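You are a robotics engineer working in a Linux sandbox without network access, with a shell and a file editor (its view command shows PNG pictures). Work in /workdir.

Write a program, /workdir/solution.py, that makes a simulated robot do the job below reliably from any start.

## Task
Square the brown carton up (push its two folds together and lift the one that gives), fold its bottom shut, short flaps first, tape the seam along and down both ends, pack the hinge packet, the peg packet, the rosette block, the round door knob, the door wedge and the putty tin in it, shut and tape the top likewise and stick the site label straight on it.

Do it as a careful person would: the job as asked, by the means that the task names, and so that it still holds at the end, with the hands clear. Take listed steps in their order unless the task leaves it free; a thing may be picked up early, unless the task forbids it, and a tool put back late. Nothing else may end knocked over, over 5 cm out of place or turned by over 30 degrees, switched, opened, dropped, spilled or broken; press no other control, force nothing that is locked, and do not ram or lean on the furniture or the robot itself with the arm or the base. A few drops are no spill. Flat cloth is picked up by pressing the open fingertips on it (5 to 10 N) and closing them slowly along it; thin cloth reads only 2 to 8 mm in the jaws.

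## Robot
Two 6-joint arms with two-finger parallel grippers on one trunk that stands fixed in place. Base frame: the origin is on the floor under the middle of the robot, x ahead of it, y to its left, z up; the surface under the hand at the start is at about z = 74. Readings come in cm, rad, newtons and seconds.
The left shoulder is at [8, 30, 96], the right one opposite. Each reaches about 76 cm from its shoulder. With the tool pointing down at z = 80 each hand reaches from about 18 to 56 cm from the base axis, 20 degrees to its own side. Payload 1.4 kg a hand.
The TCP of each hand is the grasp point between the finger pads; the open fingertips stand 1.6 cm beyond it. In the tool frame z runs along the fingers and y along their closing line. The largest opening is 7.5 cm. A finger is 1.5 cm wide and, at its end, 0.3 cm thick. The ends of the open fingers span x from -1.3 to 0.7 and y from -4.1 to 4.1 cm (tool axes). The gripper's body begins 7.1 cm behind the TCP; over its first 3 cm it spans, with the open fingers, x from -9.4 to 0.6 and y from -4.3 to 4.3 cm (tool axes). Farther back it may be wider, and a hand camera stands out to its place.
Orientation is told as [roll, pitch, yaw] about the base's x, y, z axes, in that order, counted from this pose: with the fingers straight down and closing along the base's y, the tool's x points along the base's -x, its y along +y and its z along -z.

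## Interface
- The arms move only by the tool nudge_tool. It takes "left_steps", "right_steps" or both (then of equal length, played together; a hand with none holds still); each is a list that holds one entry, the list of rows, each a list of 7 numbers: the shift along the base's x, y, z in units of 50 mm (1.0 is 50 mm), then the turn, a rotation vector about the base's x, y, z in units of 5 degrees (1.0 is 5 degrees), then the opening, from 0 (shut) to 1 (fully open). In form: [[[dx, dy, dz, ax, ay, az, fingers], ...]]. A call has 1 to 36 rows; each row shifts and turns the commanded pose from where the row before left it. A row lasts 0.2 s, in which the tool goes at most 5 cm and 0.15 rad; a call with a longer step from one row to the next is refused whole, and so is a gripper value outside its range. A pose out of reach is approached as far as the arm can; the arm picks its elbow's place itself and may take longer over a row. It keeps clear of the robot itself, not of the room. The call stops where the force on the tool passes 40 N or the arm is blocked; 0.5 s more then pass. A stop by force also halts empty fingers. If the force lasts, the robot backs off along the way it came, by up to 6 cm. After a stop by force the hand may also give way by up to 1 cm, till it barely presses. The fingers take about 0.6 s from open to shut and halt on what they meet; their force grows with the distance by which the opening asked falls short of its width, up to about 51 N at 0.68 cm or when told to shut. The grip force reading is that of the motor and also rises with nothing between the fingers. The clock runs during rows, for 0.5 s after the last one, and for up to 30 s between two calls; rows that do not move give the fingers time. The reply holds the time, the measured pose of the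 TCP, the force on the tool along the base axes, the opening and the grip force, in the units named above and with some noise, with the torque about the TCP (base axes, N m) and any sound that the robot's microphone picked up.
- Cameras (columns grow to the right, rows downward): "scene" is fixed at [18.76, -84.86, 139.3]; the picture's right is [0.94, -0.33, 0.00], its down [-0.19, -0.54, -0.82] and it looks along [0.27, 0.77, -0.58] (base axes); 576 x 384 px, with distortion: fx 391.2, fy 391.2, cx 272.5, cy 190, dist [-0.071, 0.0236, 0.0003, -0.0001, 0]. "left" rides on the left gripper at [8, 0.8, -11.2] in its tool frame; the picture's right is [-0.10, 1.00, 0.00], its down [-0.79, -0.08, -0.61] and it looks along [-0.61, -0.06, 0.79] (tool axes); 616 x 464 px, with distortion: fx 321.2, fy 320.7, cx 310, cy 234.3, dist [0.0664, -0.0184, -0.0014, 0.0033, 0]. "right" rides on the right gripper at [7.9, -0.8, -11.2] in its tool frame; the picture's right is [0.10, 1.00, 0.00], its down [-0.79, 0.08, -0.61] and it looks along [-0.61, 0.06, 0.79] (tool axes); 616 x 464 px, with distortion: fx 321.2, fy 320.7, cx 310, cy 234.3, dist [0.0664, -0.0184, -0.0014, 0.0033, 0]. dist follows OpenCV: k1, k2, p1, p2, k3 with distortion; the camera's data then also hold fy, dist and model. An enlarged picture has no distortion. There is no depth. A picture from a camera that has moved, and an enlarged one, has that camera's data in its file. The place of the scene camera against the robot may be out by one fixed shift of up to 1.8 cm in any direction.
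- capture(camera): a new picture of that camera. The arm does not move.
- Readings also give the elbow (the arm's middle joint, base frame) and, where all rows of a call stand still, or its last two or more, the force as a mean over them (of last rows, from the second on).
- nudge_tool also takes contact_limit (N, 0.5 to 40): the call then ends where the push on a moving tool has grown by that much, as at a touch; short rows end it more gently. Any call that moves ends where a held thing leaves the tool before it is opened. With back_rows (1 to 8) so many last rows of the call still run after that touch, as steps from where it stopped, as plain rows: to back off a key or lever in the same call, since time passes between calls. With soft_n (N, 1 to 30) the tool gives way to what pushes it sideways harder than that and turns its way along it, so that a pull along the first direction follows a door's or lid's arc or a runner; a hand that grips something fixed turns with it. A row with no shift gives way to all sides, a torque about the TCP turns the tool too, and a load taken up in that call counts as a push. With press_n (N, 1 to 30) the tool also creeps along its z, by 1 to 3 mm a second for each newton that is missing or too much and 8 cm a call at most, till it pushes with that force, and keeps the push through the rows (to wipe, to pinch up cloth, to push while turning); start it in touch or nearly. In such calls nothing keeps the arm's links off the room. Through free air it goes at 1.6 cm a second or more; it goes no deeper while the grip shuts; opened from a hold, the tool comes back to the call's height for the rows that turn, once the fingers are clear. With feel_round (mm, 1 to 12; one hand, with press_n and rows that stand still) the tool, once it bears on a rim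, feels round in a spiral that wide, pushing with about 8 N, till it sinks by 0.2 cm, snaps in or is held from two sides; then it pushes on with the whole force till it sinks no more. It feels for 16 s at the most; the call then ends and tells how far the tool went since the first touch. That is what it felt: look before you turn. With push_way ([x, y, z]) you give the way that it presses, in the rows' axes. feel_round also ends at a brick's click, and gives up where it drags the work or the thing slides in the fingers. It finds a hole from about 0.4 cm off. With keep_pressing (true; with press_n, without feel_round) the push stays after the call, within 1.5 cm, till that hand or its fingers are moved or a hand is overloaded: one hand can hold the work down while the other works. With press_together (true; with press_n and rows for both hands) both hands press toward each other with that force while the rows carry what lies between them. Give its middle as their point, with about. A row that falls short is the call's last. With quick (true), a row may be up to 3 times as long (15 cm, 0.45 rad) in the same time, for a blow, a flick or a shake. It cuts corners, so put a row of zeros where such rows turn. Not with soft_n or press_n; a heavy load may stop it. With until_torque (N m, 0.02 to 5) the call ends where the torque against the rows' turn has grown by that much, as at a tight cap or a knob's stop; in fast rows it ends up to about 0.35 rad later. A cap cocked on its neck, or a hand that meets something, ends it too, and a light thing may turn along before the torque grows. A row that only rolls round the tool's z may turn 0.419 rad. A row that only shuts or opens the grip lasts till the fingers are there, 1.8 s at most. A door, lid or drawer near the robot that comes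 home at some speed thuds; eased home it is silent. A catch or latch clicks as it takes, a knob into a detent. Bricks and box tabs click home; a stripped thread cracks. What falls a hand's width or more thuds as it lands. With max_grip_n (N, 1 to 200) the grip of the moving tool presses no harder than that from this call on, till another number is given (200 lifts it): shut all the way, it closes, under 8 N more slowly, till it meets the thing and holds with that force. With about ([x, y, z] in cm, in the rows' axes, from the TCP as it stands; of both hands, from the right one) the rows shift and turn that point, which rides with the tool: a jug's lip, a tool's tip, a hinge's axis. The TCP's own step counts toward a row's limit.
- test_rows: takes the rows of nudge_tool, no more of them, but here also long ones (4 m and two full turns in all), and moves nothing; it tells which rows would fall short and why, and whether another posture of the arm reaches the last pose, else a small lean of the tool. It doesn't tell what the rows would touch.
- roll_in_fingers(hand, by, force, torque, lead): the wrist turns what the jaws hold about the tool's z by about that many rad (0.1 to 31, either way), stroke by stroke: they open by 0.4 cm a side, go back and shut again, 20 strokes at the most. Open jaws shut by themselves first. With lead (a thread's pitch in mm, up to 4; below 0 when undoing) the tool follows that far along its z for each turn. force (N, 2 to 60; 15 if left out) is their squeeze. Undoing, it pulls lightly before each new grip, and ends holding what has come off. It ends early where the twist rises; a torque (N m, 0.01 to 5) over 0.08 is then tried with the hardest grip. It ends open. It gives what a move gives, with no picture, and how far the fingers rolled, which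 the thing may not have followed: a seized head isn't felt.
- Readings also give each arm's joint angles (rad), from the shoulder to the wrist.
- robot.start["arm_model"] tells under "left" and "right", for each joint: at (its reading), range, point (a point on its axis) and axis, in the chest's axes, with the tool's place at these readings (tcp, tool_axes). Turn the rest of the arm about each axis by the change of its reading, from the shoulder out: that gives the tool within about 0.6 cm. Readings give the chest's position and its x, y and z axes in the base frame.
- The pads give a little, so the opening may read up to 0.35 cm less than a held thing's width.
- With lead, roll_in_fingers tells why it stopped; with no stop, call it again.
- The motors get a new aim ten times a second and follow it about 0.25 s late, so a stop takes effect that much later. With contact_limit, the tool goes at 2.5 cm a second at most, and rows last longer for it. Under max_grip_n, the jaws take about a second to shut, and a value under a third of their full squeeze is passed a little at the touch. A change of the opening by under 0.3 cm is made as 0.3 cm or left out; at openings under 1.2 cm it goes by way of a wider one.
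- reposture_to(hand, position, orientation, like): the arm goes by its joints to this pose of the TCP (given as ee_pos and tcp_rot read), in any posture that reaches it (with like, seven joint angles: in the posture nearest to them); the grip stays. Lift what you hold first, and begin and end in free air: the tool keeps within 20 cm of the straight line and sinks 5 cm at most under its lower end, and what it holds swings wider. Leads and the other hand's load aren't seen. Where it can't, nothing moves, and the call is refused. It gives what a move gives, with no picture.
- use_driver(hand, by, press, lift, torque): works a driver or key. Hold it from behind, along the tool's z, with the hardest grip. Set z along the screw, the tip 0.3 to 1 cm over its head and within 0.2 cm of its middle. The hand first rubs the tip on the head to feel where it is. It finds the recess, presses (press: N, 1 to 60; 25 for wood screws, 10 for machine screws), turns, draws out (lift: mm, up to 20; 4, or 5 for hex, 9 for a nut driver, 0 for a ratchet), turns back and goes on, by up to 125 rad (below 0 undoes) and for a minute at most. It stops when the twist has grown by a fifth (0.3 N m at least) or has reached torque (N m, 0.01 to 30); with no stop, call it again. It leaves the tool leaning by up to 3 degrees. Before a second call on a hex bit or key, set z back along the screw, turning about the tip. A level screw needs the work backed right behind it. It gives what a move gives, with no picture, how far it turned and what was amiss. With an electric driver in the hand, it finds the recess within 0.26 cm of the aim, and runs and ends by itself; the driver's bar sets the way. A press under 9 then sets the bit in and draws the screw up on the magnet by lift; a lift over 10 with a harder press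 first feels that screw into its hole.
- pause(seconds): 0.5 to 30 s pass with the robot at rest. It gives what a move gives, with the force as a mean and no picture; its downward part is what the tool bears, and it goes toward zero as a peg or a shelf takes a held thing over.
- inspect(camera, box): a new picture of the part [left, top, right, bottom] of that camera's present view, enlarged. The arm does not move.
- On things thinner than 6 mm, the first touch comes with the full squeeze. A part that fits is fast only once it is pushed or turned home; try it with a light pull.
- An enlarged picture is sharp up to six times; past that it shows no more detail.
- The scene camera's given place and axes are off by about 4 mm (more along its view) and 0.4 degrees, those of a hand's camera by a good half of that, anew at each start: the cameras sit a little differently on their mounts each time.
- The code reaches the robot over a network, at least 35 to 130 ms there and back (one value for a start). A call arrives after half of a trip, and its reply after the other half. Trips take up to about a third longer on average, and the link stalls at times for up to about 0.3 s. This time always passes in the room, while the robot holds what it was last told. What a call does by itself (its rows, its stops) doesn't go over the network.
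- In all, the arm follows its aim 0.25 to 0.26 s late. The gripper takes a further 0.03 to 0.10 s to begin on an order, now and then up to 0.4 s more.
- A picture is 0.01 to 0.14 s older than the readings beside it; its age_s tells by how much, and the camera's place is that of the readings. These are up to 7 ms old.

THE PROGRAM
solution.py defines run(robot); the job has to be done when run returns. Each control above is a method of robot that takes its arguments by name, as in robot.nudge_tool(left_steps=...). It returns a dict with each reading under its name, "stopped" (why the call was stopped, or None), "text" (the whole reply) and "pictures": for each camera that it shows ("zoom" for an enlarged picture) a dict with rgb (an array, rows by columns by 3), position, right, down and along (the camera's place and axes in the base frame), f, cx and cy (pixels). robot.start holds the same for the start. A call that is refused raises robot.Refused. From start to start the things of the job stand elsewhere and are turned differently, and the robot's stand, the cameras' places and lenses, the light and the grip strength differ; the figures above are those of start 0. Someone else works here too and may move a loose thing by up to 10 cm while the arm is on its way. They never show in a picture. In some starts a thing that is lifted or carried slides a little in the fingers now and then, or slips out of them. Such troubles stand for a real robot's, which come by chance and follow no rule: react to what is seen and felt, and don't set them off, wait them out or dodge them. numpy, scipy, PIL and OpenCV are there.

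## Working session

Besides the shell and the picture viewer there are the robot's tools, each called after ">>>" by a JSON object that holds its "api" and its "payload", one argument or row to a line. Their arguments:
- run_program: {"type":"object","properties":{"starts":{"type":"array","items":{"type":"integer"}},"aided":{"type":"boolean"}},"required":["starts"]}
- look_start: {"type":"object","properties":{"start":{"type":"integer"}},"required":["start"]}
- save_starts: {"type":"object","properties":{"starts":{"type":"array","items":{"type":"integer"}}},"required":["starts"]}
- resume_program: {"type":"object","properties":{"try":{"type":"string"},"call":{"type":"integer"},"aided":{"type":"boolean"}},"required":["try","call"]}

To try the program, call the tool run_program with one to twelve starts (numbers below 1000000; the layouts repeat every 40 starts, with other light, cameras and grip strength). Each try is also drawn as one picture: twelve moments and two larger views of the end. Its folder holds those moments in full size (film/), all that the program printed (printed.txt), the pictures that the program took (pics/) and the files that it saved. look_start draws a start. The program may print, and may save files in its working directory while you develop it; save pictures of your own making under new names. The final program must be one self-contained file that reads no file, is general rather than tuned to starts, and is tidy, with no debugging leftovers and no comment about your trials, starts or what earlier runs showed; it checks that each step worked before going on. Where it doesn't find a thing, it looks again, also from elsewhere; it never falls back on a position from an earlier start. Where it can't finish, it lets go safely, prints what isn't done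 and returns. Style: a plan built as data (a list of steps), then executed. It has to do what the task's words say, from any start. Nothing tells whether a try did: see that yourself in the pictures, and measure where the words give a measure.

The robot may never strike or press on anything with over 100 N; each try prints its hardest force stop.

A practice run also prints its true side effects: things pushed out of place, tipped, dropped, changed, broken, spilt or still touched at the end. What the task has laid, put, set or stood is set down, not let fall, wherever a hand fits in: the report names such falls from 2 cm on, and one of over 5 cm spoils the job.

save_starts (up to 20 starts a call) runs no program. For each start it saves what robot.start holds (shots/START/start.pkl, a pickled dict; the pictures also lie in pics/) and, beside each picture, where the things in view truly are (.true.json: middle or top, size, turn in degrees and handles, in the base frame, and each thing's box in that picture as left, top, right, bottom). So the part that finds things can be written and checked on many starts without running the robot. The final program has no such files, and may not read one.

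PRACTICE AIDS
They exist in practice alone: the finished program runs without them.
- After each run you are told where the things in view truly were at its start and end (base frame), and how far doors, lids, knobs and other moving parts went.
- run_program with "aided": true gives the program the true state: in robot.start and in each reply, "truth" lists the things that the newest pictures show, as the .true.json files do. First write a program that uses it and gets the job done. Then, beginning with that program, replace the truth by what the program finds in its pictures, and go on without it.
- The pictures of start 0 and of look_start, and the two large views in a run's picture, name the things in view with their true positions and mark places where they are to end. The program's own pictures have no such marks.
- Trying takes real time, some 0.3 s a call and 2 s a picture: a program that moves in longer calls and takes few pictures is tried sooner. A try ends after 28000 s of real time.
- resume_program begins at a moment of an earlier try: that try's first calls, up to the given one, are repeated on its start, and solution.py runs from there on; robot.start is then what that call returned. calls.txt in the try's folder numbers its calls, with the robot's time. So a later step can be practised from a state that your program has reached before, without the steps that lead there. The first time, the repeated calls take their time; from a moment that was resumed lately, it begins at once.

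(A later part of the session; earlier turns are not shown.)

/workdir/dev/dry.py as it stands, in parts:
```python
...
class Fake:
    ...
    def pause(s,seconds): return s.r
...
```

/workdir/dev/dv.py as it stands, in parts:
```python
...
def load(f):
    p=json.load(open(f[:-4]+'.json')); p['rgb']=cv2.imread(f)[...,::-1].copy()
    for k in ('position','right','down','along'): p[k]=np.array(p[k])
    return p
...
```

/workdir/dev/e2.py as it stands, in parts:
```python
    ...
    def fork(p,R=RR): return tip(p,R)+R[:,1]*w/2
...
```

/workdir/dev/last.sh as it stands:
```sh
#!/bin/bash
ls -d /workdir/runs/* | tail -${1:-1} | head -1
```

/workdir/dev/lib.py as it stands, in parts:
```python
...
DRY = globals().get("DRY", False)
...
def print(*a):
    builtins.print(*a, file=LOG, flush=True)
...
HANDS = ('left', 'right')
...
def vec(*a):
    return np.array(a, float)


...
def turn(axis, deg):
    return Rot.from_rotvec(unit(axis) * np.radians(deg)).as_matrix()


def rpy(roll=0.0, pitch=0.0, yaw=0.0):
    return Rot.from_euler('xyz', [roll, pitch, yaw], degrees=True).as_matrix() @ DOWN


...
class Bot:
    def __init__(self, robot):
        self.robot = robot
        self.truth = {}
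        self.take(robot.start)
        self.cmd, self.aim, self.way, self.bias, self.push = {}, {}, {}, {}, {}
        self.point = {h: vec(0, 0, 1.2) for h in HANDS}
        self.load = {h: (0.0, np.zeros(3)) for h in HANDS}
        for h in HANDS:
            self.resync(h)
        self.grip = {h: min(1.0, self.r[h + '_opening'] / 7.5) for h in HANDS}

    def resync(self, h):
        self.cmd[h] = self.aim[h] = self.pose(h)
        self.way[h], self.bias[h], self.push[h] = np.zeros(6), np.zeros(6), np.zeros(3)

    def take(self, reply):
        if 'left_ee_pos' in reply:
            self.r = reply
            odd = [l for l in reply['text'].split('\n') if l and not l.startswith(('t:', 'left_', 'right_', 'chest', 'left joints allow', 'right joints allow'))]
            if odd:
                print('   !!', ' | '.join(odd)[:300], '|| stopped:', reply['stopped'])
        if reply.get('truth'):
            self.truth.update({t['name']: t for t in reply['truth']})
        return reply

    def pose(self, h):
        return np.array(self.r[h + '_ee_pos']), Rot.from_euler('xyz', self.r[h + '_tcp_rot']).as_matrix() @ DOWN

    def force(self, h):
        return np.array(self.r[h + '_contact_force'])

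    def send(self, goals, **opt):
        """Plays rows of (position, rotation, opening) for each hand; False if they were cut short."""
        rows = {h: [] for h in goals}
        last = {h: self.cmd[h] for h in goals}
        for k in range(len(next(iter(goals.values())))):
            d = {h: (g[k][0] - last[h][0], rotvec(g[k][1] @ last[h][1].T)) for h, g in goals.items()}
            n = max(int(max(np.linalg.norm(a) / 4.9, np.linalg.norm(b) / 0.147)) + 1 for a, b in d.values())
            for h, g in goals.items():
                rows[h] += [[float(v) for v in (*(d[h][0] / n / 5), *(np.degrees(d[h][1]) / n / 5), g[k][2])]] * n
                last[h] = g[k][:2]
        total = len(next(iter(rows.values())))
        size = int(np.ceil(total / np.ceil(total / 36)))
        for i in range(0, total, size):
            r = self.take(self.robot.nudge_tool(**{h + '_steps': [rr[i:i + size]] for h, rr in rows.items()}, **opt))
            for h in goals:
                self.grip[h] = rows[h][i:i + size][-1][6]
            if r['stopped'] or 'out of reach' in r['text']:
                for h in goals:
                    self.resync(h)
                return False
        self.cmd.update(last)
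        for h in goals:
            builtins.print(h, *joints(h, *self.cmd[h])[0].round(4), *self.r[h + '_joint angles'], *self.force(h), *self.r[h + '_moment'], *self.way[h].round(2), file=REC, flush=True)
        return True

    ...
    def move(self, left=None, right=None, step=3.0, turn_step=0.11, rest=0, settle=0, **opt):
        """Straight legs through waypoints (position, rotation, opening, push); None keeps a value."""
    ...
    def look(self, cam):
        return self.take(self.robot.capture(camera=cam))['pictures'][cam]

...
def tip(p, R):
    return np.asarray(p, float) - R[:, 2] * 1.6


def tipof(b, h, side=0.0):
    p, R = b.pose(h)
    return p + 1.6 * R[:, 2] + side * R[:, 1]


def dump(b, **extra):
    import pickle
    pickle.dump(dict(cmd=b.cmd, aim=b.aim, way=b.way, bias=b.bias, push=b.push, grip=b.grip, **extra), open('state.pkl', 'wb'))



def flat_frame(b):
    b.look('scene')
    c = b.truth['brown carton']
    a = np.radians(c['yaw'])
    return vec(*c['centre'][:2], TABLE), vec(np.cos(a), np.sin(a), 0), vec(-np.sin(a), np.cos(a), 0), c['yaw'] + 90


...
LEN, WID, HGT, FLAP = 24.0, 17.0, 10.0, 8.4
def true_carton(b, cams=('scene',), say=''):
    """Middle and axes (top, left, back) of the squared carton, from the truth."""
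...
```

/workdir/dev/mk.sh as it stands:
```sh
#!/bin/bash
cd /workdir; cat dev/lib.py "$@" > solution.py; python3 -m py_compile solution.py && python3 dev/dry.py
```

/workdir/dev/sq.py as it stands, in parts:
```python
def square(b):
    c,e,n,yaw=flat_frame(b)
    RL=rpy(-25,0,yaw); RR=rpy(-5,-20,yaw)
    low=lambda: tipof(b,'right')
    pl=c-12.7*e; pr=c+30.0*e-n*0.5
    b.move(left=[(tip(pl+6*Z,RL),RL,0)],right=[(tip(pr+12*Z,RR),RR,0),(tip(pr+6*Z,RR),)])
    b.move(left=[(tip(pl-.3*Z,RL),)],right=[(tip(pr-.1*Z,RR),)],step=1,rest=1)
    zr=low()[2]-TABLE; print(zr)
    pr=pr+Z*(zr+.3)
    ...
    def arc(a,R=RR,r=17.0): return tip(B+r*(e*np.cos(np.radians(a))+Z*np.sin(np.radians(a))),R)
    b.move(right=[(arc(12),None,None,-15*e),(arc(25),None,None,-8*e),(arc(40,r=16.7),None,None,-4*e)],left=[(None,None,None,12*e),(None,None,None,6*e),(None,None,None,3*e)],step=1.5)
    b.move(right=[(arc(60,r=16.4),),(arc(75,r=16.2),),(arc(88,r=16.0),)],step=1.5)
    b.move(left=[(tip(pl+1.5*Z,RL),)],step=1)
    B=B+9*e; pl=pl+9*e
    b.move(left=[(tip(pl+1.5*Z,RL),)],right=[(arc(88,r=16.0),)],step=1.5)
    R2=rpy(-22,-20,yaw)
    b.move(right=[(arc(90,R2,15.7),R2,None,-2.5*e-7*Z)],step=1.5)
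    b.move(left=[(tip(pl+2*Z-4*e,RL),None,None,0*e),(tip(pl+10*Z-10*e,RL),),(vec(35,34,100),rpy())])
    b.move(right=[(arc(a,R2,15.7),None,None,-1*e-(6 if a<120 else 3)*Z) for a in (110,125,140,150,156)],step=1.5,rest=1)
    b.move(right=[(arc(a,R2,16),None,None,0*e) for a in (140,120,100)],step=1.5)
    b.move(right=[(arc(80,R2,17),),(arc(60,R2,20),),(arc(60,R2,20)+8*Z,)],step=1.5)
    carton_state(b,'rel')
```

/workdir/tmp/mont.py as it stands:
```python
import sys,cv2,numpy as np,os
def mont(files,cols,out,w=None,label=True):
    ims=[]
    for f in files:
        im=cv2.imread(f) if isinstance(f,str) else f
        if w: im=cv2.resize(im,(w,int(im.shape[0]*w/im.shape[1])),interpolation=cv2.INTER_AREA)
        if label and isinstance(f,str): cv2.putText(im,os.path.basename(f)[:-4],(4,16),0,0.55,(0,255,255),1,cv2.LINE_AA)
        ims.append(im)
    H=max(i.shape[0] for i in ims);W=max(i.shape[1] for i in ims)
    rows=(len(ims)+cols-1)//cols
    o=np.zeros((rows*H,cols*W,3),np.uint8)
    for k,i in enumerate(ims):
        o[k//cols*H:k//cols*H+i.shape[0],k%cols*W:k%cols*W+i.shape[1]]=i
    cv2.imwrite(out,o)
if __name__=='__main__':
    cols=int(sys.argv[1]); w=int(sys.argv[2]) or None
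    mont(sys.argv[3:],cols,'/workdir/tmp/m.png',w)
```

```bash
cd /workdir; d=$(dev/last.sh); cat $d/log.txt | cut -c1-230; python3 tmp/mont.py 3 460 $(ls $d/pics/*scene.png| tail -6)
```

```text
0.3945700306933304
F 15 th 2.0 tilt 2 [-1.2 12.8  4.3] [ -0.4 -11.8  -1.7] [ 41.7  -23.36  76.37]
F 20 th 7.9 tilt 0 [ 0.9 16.2  5. ] [ -1.4 -17.4  -1.1] [ 41.53 -23.07  76.44]
F 25 th 8.5 tilt 0 [-0.1 20.   4.3] [ -0.6 -20.7  -1.1] [ 41.49 -22.89  76.61]
F 30 th 9.5 tilt 0 [-2.6 23.1  3.7] [ -0.1 -25.3   0.4] [ 41.46 -22.6   76.92]
<rel> c=[44.7, -1.7, 74.2] yaw=-97.0 tilt=0 sz=[24.0, 10.1, 0.4] in=[40.2, -1.2, 82.8],-97.0 bbf=0.0 btf=0.0 bw=102.9 rbf=-0.0 rtf=-0.0 rw=77.1
<squared> m=[44.44 -3.61 82.67] top=[ 0.99 -0.12  0.  ] left=[ 0.12  0.99 -0.  ] n=7 res=0.43 bbf=0 btf=0 bw=103 rbf=-0 rtf=-0 rw=77
[sq] t=45.9 l p=[44.85  9.8  83.04] dp=[-0.58 -0.33 -0.06] dR=[-0.8  0.7 -1. ] F=[1.9 8.4 2.2] op=0.0 gf=39.3 
[sq] t=45.9 r p=[ 41.39 -16.72  82.89] dp=[-0.83  0.49 -0.21] dR=[0.9 1.4 1.3] F=[-0.1 -8.6  1.9] op=0.0 gf=39.6 
<sq> m=[44.55 -3.61 82.65] top=[ 0.99 -0.12  0.  ] left=[0.12 0.99 0.  ] n=8 res=0.52 bw=103 lbf=0 ltf=0 lw=77 rbf=-0 rtf=-0 rw=77
[mid] t=48.4 l p=[43.48  8.81 92.74] dp=[-1.11 -1.65  0.62] dR=[-2.5 -0.6 -3.9] F=[-0.5  0.3 -1.8] op=0.0 gf=38.9 
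[mid] t=48.4 r p=[ 42.56 -15.62  92.64] dp=[-0.42  1.4   0.52] dR=[ 2.  -1.1  2.9] F=[-3.4 -0.2 -0.2] op=0.0 gf=39.5 
<mid> m=[45.73 -2.36 86.35] top=[ 1.   -0.05 -0.01] left=[ 0.04  0.95 -0.31] n=8 res=0.45 bbf=0 bw=121 lbf=0 lw=59 rbf=-0 rtf=-0 rw=59
[end] t=51.1 l p=[43.18  8.92 92.64] dp=[-0.69 -1.84  2.3 ] dR=[-5.  -0.9 -3.4] F=[-3.6 -1.1  4.1] op=0.0 gf=38.9 
[end] t=51.1 r p=[ 43.43 -15.21  91.7 ] dp=[-0.44  1.55  1.36] dR=[3.5 0.5 1.4] F=[-2.5  0.6  1.6] op=0.0 gf=39.5 
<end> m=[45.64 -2.13 82.76] top=[ 1.   -0.04 -0.  ] left=[0.04 1.   0.  ] n=8 res=0.53 bbf=0 bw=100 lbf=0 lw=80 rbf=-0 rtf=-0 rw=80
[down] t=52.5 l p=[43.16  8.76 92.2 ] dp=[-0.71 -2.    4.16] dR=[-8.8 -0.6 -4.1] F=[0.4 0.8 8.1] op=0.0 gf=39.1 
[down] t=52.5 r p=[ 43.35 -15.14  91.34] dp=[-0.52  1.62  3.3 ] dR=[7.5 1.5 0.9] F=[-0.8 -3.1  8.1] op=0.0 gf=39.3 
<down> m=[45.67 -2.23 82.71] top=[ 1.   -0.04 -0.  ] left=[ 0.04  1.   -0.  ] n=8 res=0.49 bbf=0 bw=101 lbf=0 lw=79 rbf=-0 rtf=-0 rw=79
<rel> m=[46.06 -4.5  81.63] top=[ 1.   -0.01 -0.  ] left=[0.01 1.   0.  ] n=8 res=0.53 bbf=0 bw=122 lbf=0 ltf=0 lw=58 rbf=-0 rw=58
```

View /workdir/tmp/m.png

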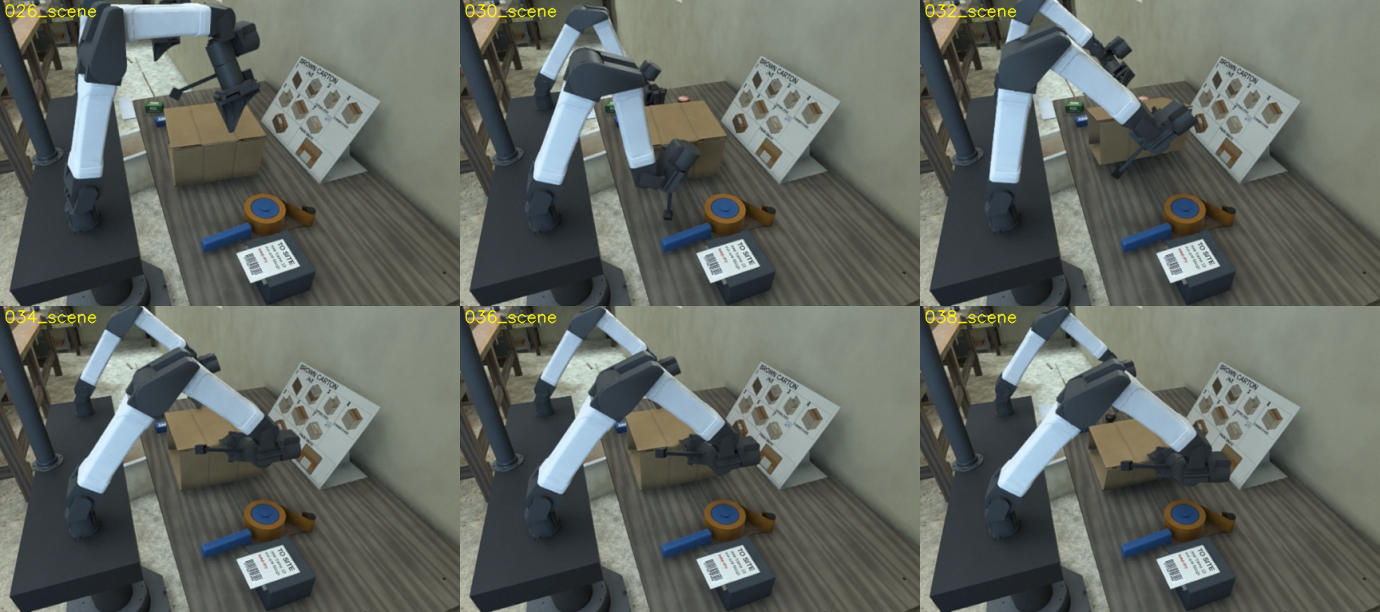

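```bash
cd /workdir; d=$(dev/last.sh); cat $d/calls.txt | cut -c1-150 | tail -32; ls $d/film; grep -v '^$' runs/018_start0/log.txt | cut -c1-200 | tail -24
```

```text
1 0.1 s capture
2 3.3 s nudge_tool
3 5.5 s nudge_tool
4 7.9 s nudge_tool
5 9.9 s nudge_tool
6 11.5 s nudge_tool
7 12.7 s nudge_tool
8 13.9 s nudge_tool
9 15.1 s nudge_tool
10 18.3 s nudge_tool
11 20.9 s nudge_tool
12 21.9 s nudge_tool
13 23.8 s nudge_tool
14 25.4 s nudge_tool
15 28.8 s nudge_tool
16 32.4 s nudge_tool
17 35.2 s nudge_tool
18 38.8 s nudge_tool
19 38.9 s capture
20 39.0 s capture
21 43.6 s nudge_tool
22 45.9 s nudge_tool
23 45.9 s capture
24 48.4 s nudge_tool
25 48.4 s capture
26 51.1 s nudge_tool
27 51.2 s capture
28 52.5 s nudge_tool
29 52.5 s capture
30 54.8 s nudge_tool
31 54.9 s capture
00_0s.png
01_0s.png
02_12s.png
03_18s.png
04_32s.png
05_39s.png
06_39s.png
07_46s.png
08_48s.png
09_51s.png
10_55s.png
11_55s.png
[press] t=25.8 l p=[43.37  8.18 76.87] dp=[-0.13 -0.2  -0.08] dR=[ 0.   0.1 -0.1] F=[-4.5  4.9 -0.1] op=0.0 gf=39.6 
[press] t=25.8 r p=[ 41.74 -15.07  92.09] dp=[-0.75  0.1   0.3 ] dR=[0.6 2.1 1.3] F=[-1.5 -4.   7.9] op=0.0 gf=39.8 
<press> c=[44.6, -4.5, 74.8] yaw=-95.0 tilt=3 sz=[24.0, 10.1, 0.4] in=[40.1, -4.5, 83.4],-95.0 bw=84.9 lbf=0.0 ltf=0.0 lw=95.1 rbf=-0.0 rtf=-0.0 rw=95.1
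[lfree] t=29.2 l p=[ 35.13  33.84 100.03] dp=[ 0.13 -0.16  0.03] dR=[-0.6 -0.6  0.1] F=[-0.7  0.5 -0.8] op=0.0 gf=38.6 
[lfree] t=29.2 r p=[ 41.37 -14.7   90.9 ] dp=[-1.12  0.47 -0.89] dR=[ 0.3  3.3 -0.3] F=[-0.7 -1.9  3.3] op=0.0 gf=39.3 
<lfree> c=[44.6, -3.7, 74.2] yaw=-95.0 tilt=0 sz=[24.0, 10.1, 0.4] in=[40.2, -3.3, 82.8],-95.0 bbf=0.0 btf=0.0 bw=86.3 fbf=0.0 rbf=-0.0 rtf=-0.0 rw=93.7
[a110] t=30.9 r p=[41.53 -9.55 89.37] dp=[-0.96  0.25 -1.47] dR=[ 0.7  3.  -0.5] F=[-3.7 -3.3  0.1] op=0.0 gf=39.2 
<a110> c=[44.6, -3.3, 74.2] yaw=-96.0 tilt=0 sz=[24.0, 10.1, 0.4] in=[40.2, -2.9, 82.8],-96.0 bbf=0.0 btf=0.0 bw=68.3 fbf=0.0 rbf=-0.0 rtf=-0.0 rw=111.7
[a125] t=32.5 r p=[41.64 -5.92 88.22] dp=[-0.85  0.25 -0.73] dR=[ 0.4  2.  -0.3] F=[-4.5 -4.8 -0.6] op=0.0 gf=39.5 
<a125> c=[44.6, -2.5, 74.2] yaw=-97.0 tilt=0 sz=[24.0, 10.1, 0.4] in=[40.2, -1.9, 82.8],-97.0 bbf=0.0 btf=0.0 bw=58.5 fbf=0.0 rbf=-0.0 rtf=-0.0 rw=121.5
[a140] t=34.0 r p=[41.76 -3.22 85.93] dp=[-0.73 -0.08 -0.25] dR=[-0.3  1.6 -0.1] F=[-4.2 -5.8  1. ] op=0.0 gf=39.1 
<a140> c=[44.6, -2.4, 74.2] yaw=-97.0 tilt=0 sz=[24.0, 10.1, 0.4] in=[40.2, -1.9, 82.8],-97.0 bbf=0.0 bw=45.0 fbf=0.0 ftf=0.1 rbf=-0.0 rtf=-0.0 rw=135.0
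[a150] t=35.2 r p=[41.76 -3.15 85.41] dp=[-0.73 -1.58  1.47] dR=[-3.7  1.6  0.5] F=[-3.5 -7.6  6.4] op=0.0 gf=38.7 
<a150> c=[44.6, -2.4, 74.2] yaw=-97.0 tilt=0 sz=[24.0, 10.1, 0.4] in=[40.2, -1.9, 82.8],-97.0 bbf=0.0 bw=45.0 fbf=0.0 ftf=0.1 rbf=-0.0 rtf=-0.0 rw=135.0
[a156] t=36.8 r p=[41.74 -3.34 84.96] dp=[-0.75 -2.51  2.49] dR=[-5.9  1.9  0.9] F=[-3.6 -6.2 10.6] op=0.0 gf=39.6 
<a156> c=[44.6, -2.4, 74.2] yaw=-97.0 tilt=0 sz=[24.0, 10.1, 0.4] in=[40.2, -1.9, 82.8],-97.0 bbf=0.0 bw=45.0 fbf=0.0 ftf=0.1 rbf=-0.0 rtf=-0.0 rw=135.0
[a140] t=38.1 r p=[41.96 -4.05 86.12] dp=[-0.53 -1.14 -0.25] dR=[-3.2  1.5  0.1] F=[3.  3.9 0.7] op=0.0 gf=39.1 
<a140> c=[44.7, -1.8, 74.2] yaw=-97.0 tilt=0 sz=[24.0, 10.1, 0.4] in=[40.3, -1.3, 82.8],-97.0 bbf=0.0 bw=49.6 fbf=0.1 ftf=0.1 rbf=-0.0 rtf=-0.0 rw=130.4
[a120] t=39.5 r p=[42.65 -7.57 89.72] dp=[ 0.16 -0.4  -0.23] dR=[-1.2 -0.5 -0.4] F=[3.6 3.4 1.2] op=0.0 gf=39.1 
<a120> c=[44.7, -1.8, 74.2] yaw=-97.0 tilt=0 sz=[24.0, 10.1, 0.4] in=[40.3, -1.3, 82.8],-97.0 bbf=0.0 btf=0.0 bw=66.8 fbf=0.1 rbf=-0.0 rtf=-0.0 rw=113.2
[a100] t=41.0 r p=[ 42.5  -12.59  91.6 ] dp=[ 0.01 -0.2  -0.25] dR=[-0.8  0.1 -0.7] F=[2.7 3.5 0.5] op=0.0 gf=39.2 
<a100> c=[44.7, -1.8, 74.2] yaw=-97.0 tilt=0 sz=[24.0, 10.1, 0.4] in=[40.3, -1.3, 82.8],-97.0 bbf=0.0 btf=0.0 bw=85.7 fbf=0.1 rbf=-0.0 rtf=-0.0 rw=94.3
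<rel> c=[44.7, -1.8, 74.2] yaw=-97.0 tilt=0 sz=[24.0, 10.1, 0.4] in=[40.3, -1.3, 82.8],-97.0 bbf=0.0 btf=0.0 bw=93.7 rbf=-0.0 rtf=-0.0 rw=86.3
<rel10> c=[44.7, -1.8, 74.2] yaw=-97.0 tilt=0 sz=[24.0, 10.1, 0.4] in=[40.3, -1.3, 82.8],-97.0 bbf=0.0 btf=0.0 bw=93.7 rbf=-0.0 rtf=-0.0 rw=86.3
```

View /workdir/runs/024_start0/film.png

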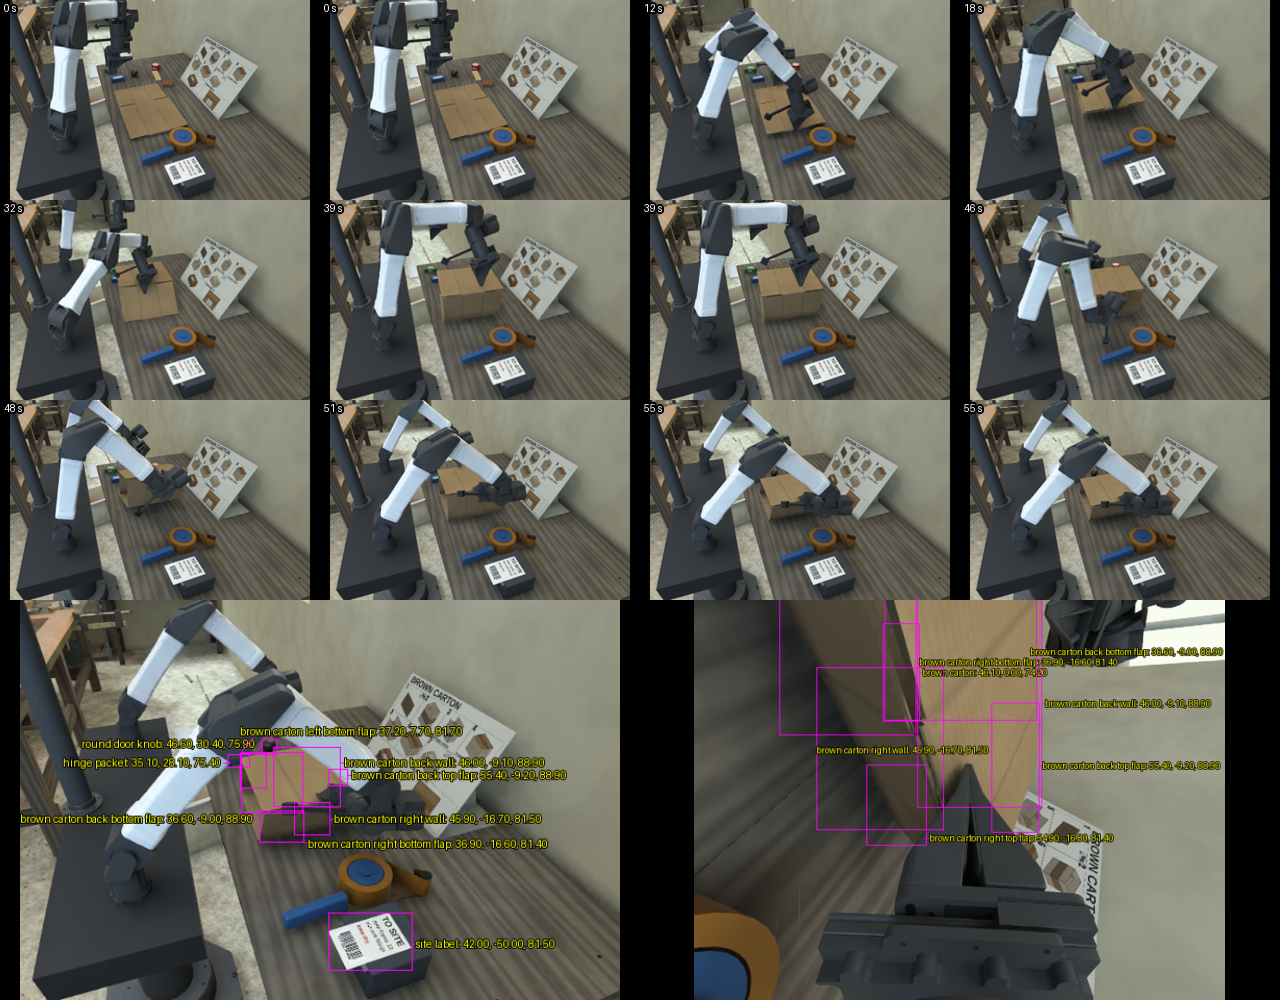

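```bash
cd /workdir; python3 - <<'E'
s=open('dev/lib.py').read()
s=s.replace("""        self.grip = {h: min(1.0, self.r[h + '_opening'] / 7.5) for h in HANDS}
""","""        self.grip = {h: min(1.0, self.r[h + '_opening'] / 7.5) for h in HANDS}
        self.memo = {}
        self.snaps = {}
        if self.r['t'] > 0.2:
            import glob, pickle
            found = [(abs(t - self.r['t']) + sum(np.linalg.norm(v['at'][h] - self.pose(h)[0]) for h in HANDS), -i, t, f)
                     for i, f in enumerate(sorted(glob.glob('/workdir/runs/*/state.pkl'))[-40:]) for t, v in pickle.load(open(f, 'rb')).items() if isinstance(v, dict) and 'at' in v]
            gap, _, t, f = min(found)
            print('resumed', f, t, round(gap, 2))
            self.__dict__.update(pickle.load(open(f, 'rb'))[t])

    def snap(self):
        import copy, pickle
        self.at = {h: self.pose(h)[0] for h in HANDS}
        self.snaps[self.r['t']] = copy.deepcopy({k: v for k, v in self.__dict__.items() if k not in ('robot', 'r', 'snaps')})
        pickle.dump(self.snaps, open('state.pkl', 'wb'))
""")
s=s.replace("""        self.cmd.update(last)
        for h in goals:
""","""        self.cmd.update(last)
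        self.snap()
        for h in goals:
""")
s=s[:s.index("def dump(b")]+s[s.index("def flat_frame"):]
open('dev/lib.py','w').write(s)
s=open('dev/sq.py').read()
s=s.replace("""step=1.5,rest=1)
    b.move(right=[(arc(a,R2,16)""","""step=1.5,rest=1)
    b.robot.pause(seconds=dwell)
    b.move(right=[(arc(a,R2,16)""").replace("def square(b):","def square(b,dwell=12):")
open('dev/sq.py','w').write(s)
E
cat > dev/e7.py <<'E'
def lift_test(b,rho,th,F,op=0,psi=0):
    m,C=true_carton(b,say=f'--- rho{rho} th{th} F{F} op{op}') if not DRY else (vec(43,-5,82.5),np.eye(3))
    a=C[:,1]; yaw=np.degrees(np.arctan2(a[1],a[0]))-90
    S={'left':1,'right':-1}
    def at(p,out,F):
        R={s:rpy(-s*rho,th,yaw)@turn(Z,s*psi) for s in (1,-1)}
        return {h:(tip(p+s*a*(LEN/2+.35+out),R[s]),R[s],op,-s*a*F) for h,s in S.items()}
    def run(*w,**o): return b.move(**{h:[x[h] for x in w] for h in S},**o)
    def st(t):
        print(t,'tips',tipof(b,'left'),tipof(b,'right'),b.force('left'),b.force('right')); true_carton(b,say=t)
    if b.aim['right'][0][2]>92: run(at(m+14*Z,7,0))
    run(at(m,3,0))
    run(at(m,.5,0),at(m,0,F),step=1,rest=1); st('sq')
    run(at(m+2*Z,0,F),step=1,rest=1); st('2')
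    run(at(m+4*Z,0,F),step=1,rest=1); st('4')
    run(at(m,0,F),at(m,0,0),at(m,3,0),step=1)
def run(robot):
    b=Bot(robot)
    square(b)
    lift_test(b,62,-30,8)
    lift_test(b,62,-30,14)
    lift_test(b,80,-30,8)
    lift_test(b,40,-20,8)
E
dev/mk.sh dev/sq.py dev/e7.py
```

```text
dry ok, t=74
```

>>> {"api": "run_program", "payload": {
  "starts": [0],
  "aided": true
}}

```text
start 0: the program crashed; ended at 52 s after 21 calls; force stops 0; side effects: none; picture: runs/025_start0/film.png
truly, at the start (base frame, cm): brown carton middle [43.5, 4.0, 74.2], turned -90.0 degrees; hinge packet middle [35.1, 28.1, 75.4], turned -179.0 degrees; brown carton inside top [39.0, 4.0, 82.8], turned -90.0 degrees; peg packet middle [32.9, 41.0, 75.7], turned -21.0 degrees; rosette block middle [62.6, 12.4, 75.2], turned -23.0 degrees; round door knob middle [46.6, 30.4, 75.9], turned 103.0 degrees; door wedge middle [59.4, 23.2, 75.5], turned -88.0 degrees; putty tin middle [63.4, 35.5, 75.7], turned -34.0 degrees; site label middle [42.0, -50.0, 81.5], turned -90.0 degrees; brown carton back bottom flap middle [34.1, -13.0, 75.2], turned to 0.0 degrees (shut 90.0, open 0.0); brown carton front bottom flap middle [34.1, 4.0, 74.2], turned to 0.0 degrees (shut 90.0, open 0.0); brown carton left bottom flap middle [34.5, 7.5, 74.9], turned to 0.0 degrees (shut 90.0, open 0.0); brown carton right bottom flap middle [34.5, -16.5, 74.5], turned to -0.0 degrees (shut 90.0, open 0.0); brown carton back wall middle [43.5, -13.0, 75.2], turned to 178.0 degrees (shut 90.0, open 0.0); brown carton left wall middle [43.5, 7.5, 74.9], turned to 2.0 degrees (shut 90.0, open 0.0); brown carton right wall middle [43.5, -16.5, 74.5], turned to 2.0 degrees (shut 90.0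, open 0.0)
truly, at the end (base frame, cm): brown carton middle [50.4, 24.3, 74.2], turned -104.0 degrees; hinge packet middle [34.0, 34.9, 75.4], turned -139.0 degrees; brown carton inside top [46.0, 25.3, 82.9], turned -104.0 degrees; peg packet middle [32.0, 42.1, 75.7], turned -22.0 degrees; rosette block middle [66.4, 16.2, 75.2], turned -74.0 degrees; round door knob middle [50.0, 38.9, 75.9], turned 110.0 degrees; door wedge middle [64.8, 37.1, 75.5], turned -104.0 degrees; putty tin middle [66.3, 43.8, 75.7], turned -7.0 degrees; site label middle [42.0, -50.0, 81.5], turned -90.0 degrees; brown carton left bottom flap middle [42.6, 30.4, 77.7], turned to 1.1 degrees (shut 90.0, open 0.0); blue tape gun middle [45.9, -35.3, 76.9], turned 5.0 degrees; brown carton front bottom flap middle [41.3, 26.5, 74.2], turned to 0.0 degrees (shut 90.0, open 0.0); brown carton left wall middle [51.4, 28.3, 77.8], turned to 22.0 degrees (shut 90.0, open 0.0); brown carton back bottom flap middle [37.5, 11.2, 80.9], turned to 0.0 degrees (shut 90.0, open 0.0); brown carton back wall middle [46.6, 9.0, 80.9], turned to 158.0 degrees (shut 90.0, open 0.0); label feeder middle [44.6, -50.0, 77.7], turned -90.0 degrees
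truly, parts that move: brown carton back bottom flap turns from 90 (shut) to 0 (open) degrees: 0 at the start, 0 to 0 on the way, 0 at the end; brown carton front bottom flap turns from 90 (shut) to 0 (open) degrees: 0 at the start, 0 to 0.1 on the way, 0 at the end; brown carton left bottom flap turns from 90 (shut) to 0 (open) degrees: 0 at the start, 0 to 1.1 on the way, 1.1 at the end; brown carton right bottom flap turns from 90 (shut) to 0 (open) degrees: -0 at the start, -0 to -0 on the way, -0 at the end; brown carton back wall turns from 90 (shut) to 0 (open) degrees: 178 at the start, 85.4 to 178 on the way, 158 at the end; brown carton left wall turns from 90 (shut) to 0 (open) degrees: 2 at the start, 2 to 94.6 on the way, 22 at the end; brown carton right wall turns from 90 (shut) to 0 (open) degrees: 2 at the start, 2 to 94.6 on the way, 22 at the end; brown carton left top flap turns from 90 (shut) to 0 (open) degrees: 0 at the start, 0 to 0 on the way, 0 at the end
Traceback (most recent call last):
  File "solution.py", line 417, in run
    lift_test(b,62,-30,8)
    ~~~~~~~~~^^^^^^^^^^^^
  File "solution.py", line 408, in lift_test
    if b.aim['right'][0][2]>92: run(at(m+14*Z,7,0))
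                                ~~~^^^^^^^^^^^^^^^^
  File "solution.py", line 405, in run
    def run(*w,**o): return b.move(**{h:[x[h] for x in w] for h in S},**o)
                            ~~~~~~^^^^^^^^^^^^^^^^^^^^^^^^^^^^^^^^^^^^^^^^
  File "solution.py", line 171, in move
    raise RuntimeError(f'margin {h} {margin:.2f} {p} {q2}')
RuntimeError: margin left -0.09 [46.15 35.78 95.21] [-0.35  0.85  0.85  1.62  0.88 -0.74]
```

```bash
cd /workdir; d=$(dev/last.sh); cat $d/log.txt | sed 's/ n=.*res=[0-9.]*//; s/ [a-z][bt]f=-\?0//g' | cut -c1-170
```

```text
0.3945700306933304
F 15 th 2.0 tilt 2 [ 1.  12.2  4.3] [  0.  -12.2  -2.1] [ 41.79 -23.34  76.38]
F 20 th 7.9 tilt 0 [-0.5 14.6  4.6] [ -0.6 -16.   -0.8] [ 41.57 -23.1   76.49]
F 25 th 8.6 tilt 0 [ 0.6 19.7  3.5] [ -0.8 -20.3  -1. ] [ 41.53 -22.84  76.68]
F 30 th 9.4 tilt 0 [-0.8 23.4  3.3] [ -0.9 -25.1   0.1] [ 41.53 -22.62  76.92]
<rel> c=[50.4, 24.3, 74.2] yaw=-104.0 tilt=0 sz=[24.0, 10.1, 0.4] in=[46.0, 25.3, 82.9],-104.0.0 bw=158.0.0 lbf=1.1 lw=22.0
<--- rho62 th-30 F8 op0> m=[48.52 16.64 77.65] top=[ 0.97 -0.24  0.  ] left=[ 0.24  0.97 -0.  ] bw=158 lbf=1 lw=22
```

```bash
cd /workdir; cat > dev/e7.py <<'E'
def run(robot):
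    b=Bot(robot)
    e=-Y; RR=b.aim['right'][1]
    B=b.aim['right'][0]+1.6*RR[:,2]-16*(e*np.cos(np.radians(88))+Z*np.sin(np.radians(88)))
    def arc(a,r=16.0): return tip(B+r*(e*np.cos(np.radians(a))+Z*np.sin(np.radians(a))),RR)
    def ang(t):
        b.look('scene'); T=b.truth; print(t,b.r['t'],T['brown carton right wall']['now'],T['brown carton back wall']['now'],T['brown carton']['centre'],b.force('right'),b.force('left'),tipof(b,'right'))
    ang('start')
    for dwell in (0,5,20):
        if dwell:
            b.move(right=[(arc(a),None,None,-4*e) for a in (30,45,60,75,88)],step=2); ang('up'); robot.pause(seconds=dwell); ang('held')
        b.move(right=[(arc(a),None,None,0*e) for a in (75,60)],step=1); ang('60')
        b.move(right=[(arc(a),None,None,0*e) for a in (45,30,15)],step=1); ang('15')
        robot.pause(seconds=3); ang('15+3')
E
cat dev/lib.py dev/e7.py > solution.py; sed -n 8,13p runs/025_start0/calls.txt
```

```text
8 14.0 s nudge_tool
9 15.2 s nudge_tool
10 18.4 s nudge_tool
11 21.0 s nudge_tool
12 22.0 s nudge_tool
13 23.8 s nudge_tool
```

>>> {"api": "resume_program", "payload": {
  "try": "025_start0",
  "call": 11,
  "aided": true
}}

```text
start 0: the program ran to its end; ended at 84 s after 27 calls; force stops 0; side effects: site carton is still touched; site carton back is still touched; picture: runs/026_start0/film.png
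truly, at the start (base frame, cm): brown carton middle [43.5, 4.0, 74.2], turned -90.0 degrees; hinge packet middle [35.1, 28.1, 75.4], turned -179.0 degrees; brown carton inside top [39.0, 4.0, 82.8], turned -90.0 degrees; peg packet middle [32.9, 41.0, 75.7], turned -21.0 degrees; rosette block middle [62.6, 12.4, 75.2], turned -23.0 degrees; round door knob middle [46.6, 30.4, 75.9], turned 103.0 degrees; door wedge middle [59.4, 23.2, 75.5], turned -88.0 degrees; putty tin middle [63.4, 35.5, 75.7], turned -34.0 degrees; site label middle [42.0, -50.0, 81.5], turned -90.0 degrees; brown carton back bottom flap middle [34.1, -13.0, 75.2], turned to 0.0 degrees (shut 90.0, open 0.0); brown carton front bottom flap middle [34.1, 4.0, 74.2], turned to 0.0 degrees (shut 90.0, open 0.0); brown carton left bottom flap middle [34.5, 7.5, 74.9], turned to 0.0 degrees (shut 90.0, open 0.0); brown carton right bottom flap middle [34.5, -16.5, 74.5], turned to -0.0 degrees (shut 90.0, open 0.0); brown carton back wall middle [43.5, -13.0, 75.2], turned to 178.0 degrees (shut 90.0, open 0.0); brown carton left wall middle [43.5, 7.5, 74.9], turned to 2.0 degrees (shut 90.0, open 0.0); brown carton right wall middle [43.5, -16.5, 74.5], turned to 2.0 degrees (shut 90.0, open 0.0)
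truly, at the end (base frame, cm): brown carton middle [44.5, 4.9, 74.2], turned -91.0 degrees; hinge packet middle [35.1, 28.1, 75.4], turned -179.0 degrees; brown carton inside top [40.0, 5.0, 82.8], turned -91.0 degrees; peg packet middle [32.9, 41.0, 75.7], turned -21.0 degrees; rosette block middle [62.6, 12.4, 75.2], turned -23.0 degrees; round door knob middle [46.6, 30.4, 75.9], turned 103.0 degrees; door wedge middle [59.4, 23.2, 75.5], turned -88.0 degrees; putty tin middle [63.4, 35.5, 75.7], turned -34.0 degrees; site label middle [42.0, -50.0, 81.5], turned -90.0 degrees; brown carton left wall middle [44.6, 9.0, 77.6], turned to 21.0 degrees (shut 90.0, open 0.0); brown carton right wall middle [44.0, -15.1, 77.2], turned to 21.0 degrees (shut 90.0, open 0.0); brown carton right bottom flap middle [35.1, -14.9, 77.2], turned to -0.0 degrees (shut 90.0, open 0.0); brown carton left bottom flap middle [35.6, 9.2, 77.6], turned to 0.0 degrees (shut 90.0, open 0.0); brown carton back wall middle [44.1, -11.0, 80.7], turned to 159.0 degrees (shut 90.0, open 0.0); blue tape gun middle [45.9, -35.3, 76.9], turned 5.0 degrees; brown carton left top flap middle [53.6, 8.8, 77.6], turned to 0.0 degrees (shut 90.0, open 0.0)
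truly, parts that move: brown carton back bottom flap turns from 90 (shut) to 0 (open) degrees: 0 at the start, 0 to 0 on the way, 0 at the end; brown carton front bottom flap turns from 90 (shut) to 0 (open) degrees: 0 at the start, 0 to 0 on the way, 0 at the end; brown carton left bottom flap turns from 90 (shut) to 0 (open) degrees: 0 at the start, 0 to 0 on the way, 0 at the end; brown carton right bottom flap turns from 90 (shut) to 0 (open) degrees: -0 at the start, -0 to -0 on the way, -0 at the end; brown carton back wall turns from 90 (shut) to 0 (open) degrees: 178 at the start, 87.3 to 178 on the way, 159 at the end; brown carton left wall turns from 90 (shut) to 0 (open) degrees: 2 at the start, 2 to 92.7 on the way, 21 at the end; brown carton right wall turns from 90 (shut) to 0 (open) degrees: 2 at the start, 2 to 92.7 on the way, 21 at the end; brown carton left top flap turns from 90 (shut) to 0 (open) degrees: 0 at the start, 0 to 0 on the way, 0 at the end
```

```bash
cd /workdir; d=$(dev/last.sh); cat $d/log.txt | cut -c1-170
```

```text
resumed /workdir/runs/025_start0/state.pkl 21.0 0.05
start 21.0 91.3 88.7 [44.6, 4.6, 74.3] [-3.1 -5.2  0.3] [-0.6  4.4  4.9] [42.83 -6.6  91.36]
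60 23.5 62.0 118.0 [44.8, 4.7, 74.2] [2.9 1.6 0. ] [-1.2  5.7  5.1] [ 42.49 -15.45  88.29]
15 27.2 19.9 160.1 [44.8, 4.9, 74.2] [-0.7 -0.7  2.4] [-1.2  4.9  6.1] [ 42.4  -23.22  78.79]
15+3 27.2 19.7 160.3 [44.8, 4.9, 74.2] [-0.7 -0.7  2.4] [-1.2  4.9  6.1] [ 42.4  -23.22  78.79]
up 34.4 92.5 87.5 [44.2, 4.3, 74.4] [-3.1 -5.2 -1.1] [-0.2  4.8  3.8] [42.25 -6.5  90.79]
held 34.4 92.2 87.8 [44.1, 4.3, 74.5] [-3.1 -5.2 -1.1] [-0.2  4.8  3.8] [42.25 -6.5  90.79]
60 42.6 62.8 117.2 [44.7, 4.7, 74.2] [3.8 1.  1.1] [-0.4  4.3  4. ] [ 42.64 -15.26  88.28]
15 46.3 20.5 159.5 [44.7, 4.9, 74.2] [ 0.2 -0.9  2.2] [-0.4  4.6  5.2] [ 42.46 -23.23  78.8 ]
15+3 46.3 20.4 159.6 [44.6, 4.9, 74.2] [ 0.2 -0.9  2.2] [-0.4  4.6  5.2] [ 42.46 -23.23  78.8 ]
up 53.5 92.7 87.3 [44.0, 4.2, 74.5] [-3.4 -5.  -1.3] [-0.7  4.4  4. ] [42.24 -6.44 90.82]
held 53.5 92.7 87.3 [43.9, 4.2, 74.6] [-3.4 -5.  -1.3] [-0.7  4.4  4. ] [42.24 -6.44 90.82]
60 76.7 63.7 116.3 [44.5, 4.7, 74.2] [2.8 2.  0. ] [-0.2  4.7  6.7] [ 42.65 -15.12  88.29]
15 80.4 21.3 158.7 [44.6, 4.9, 74.2] [ 0.1 -0.4  2. ] [0.5 5.1 5.6] [ 42.52 -23.19  78.95]
15+3 80.4 21.0 159.0 [44.5, 4.9, 74.2] [ 0.1 -0.4  2. ] [0.5 5.1 5.6] [ 42.52 -23.19  78.95]
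```

```bash
cd /workdir
cat > tmp/lay.py <<'E'
import json,numpy as np,cv2,glob
ims=[]
for k in range(20):
    T={}
    for c in('scene','left','right'):
        for t in json.load(open(f'shots/{k}/pics/000_{c}.true.json'))['things']: T[t['name']]=t
    im=np.full((230,400,3),255,np.uint8)
    P=lambda p:(int(200-p[1]*2.7),int(240-p[0]*2.7))
    for x in (20,40,60,80): cv2.line(im,P((x,-80)),P((x,80)),(225,225,225))
    for y in range(-60,61,20): cv2.line(im,P((0,y)),P((90,y)),(225,225,225) if y else (170,170,170))
    def box(c,sx,sy,yaw,col):
        a=np.radians(yaw);e=np.array([np.cos(a),np.sin(a)]);n=np.array([-e[1],e[0]])
        cv2.polylines(im,[np.array([P(np.array(c[:2])+e*sx/2*i+n*sy/2*j) for i,j in((1,1),(1,-1),(-1,-1),(-1,1))])],1,col,1)
    for n,t in T.items():
        if n=='brown carton':
            a=np.radians(t['yaw']); box(np.array(t['centre'][:2])+8.5*np.array([np.cos(a),np.sin(a)]),41,27,t['yaw'],(0,90,160))
            cv2.putText(im,f"{k}: {t['centre'][0]:.0f},{t['centre'][1]:.0f},{t['yaw']+90:.0f}",(5,225),0,.5,(0,0,0))
        elif not n.startswith('brown'): box(t['centre'],*t['size'][:2],t['yaw'],(255,0,0) if 'gun' in n else (0,0,200) if 'label' in n else (0,130,0))
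    ims.append(cv2.copyMakeBorder(im,0,1,0,1,0))
cv2.imwrite('tmp/m.png',np.vstack([np.hstack(ims[i:i+4]) for i in range(0,20,4)]))
print(set(n for n in T if not n.startswith('brown')))
E
python3 tmp/lay.py
```

```text
{'door wedge', 'blue tape gun', 'peg packet', 'hinge packet', 'rosette block', 'round door knob', 'putty tin'}
```

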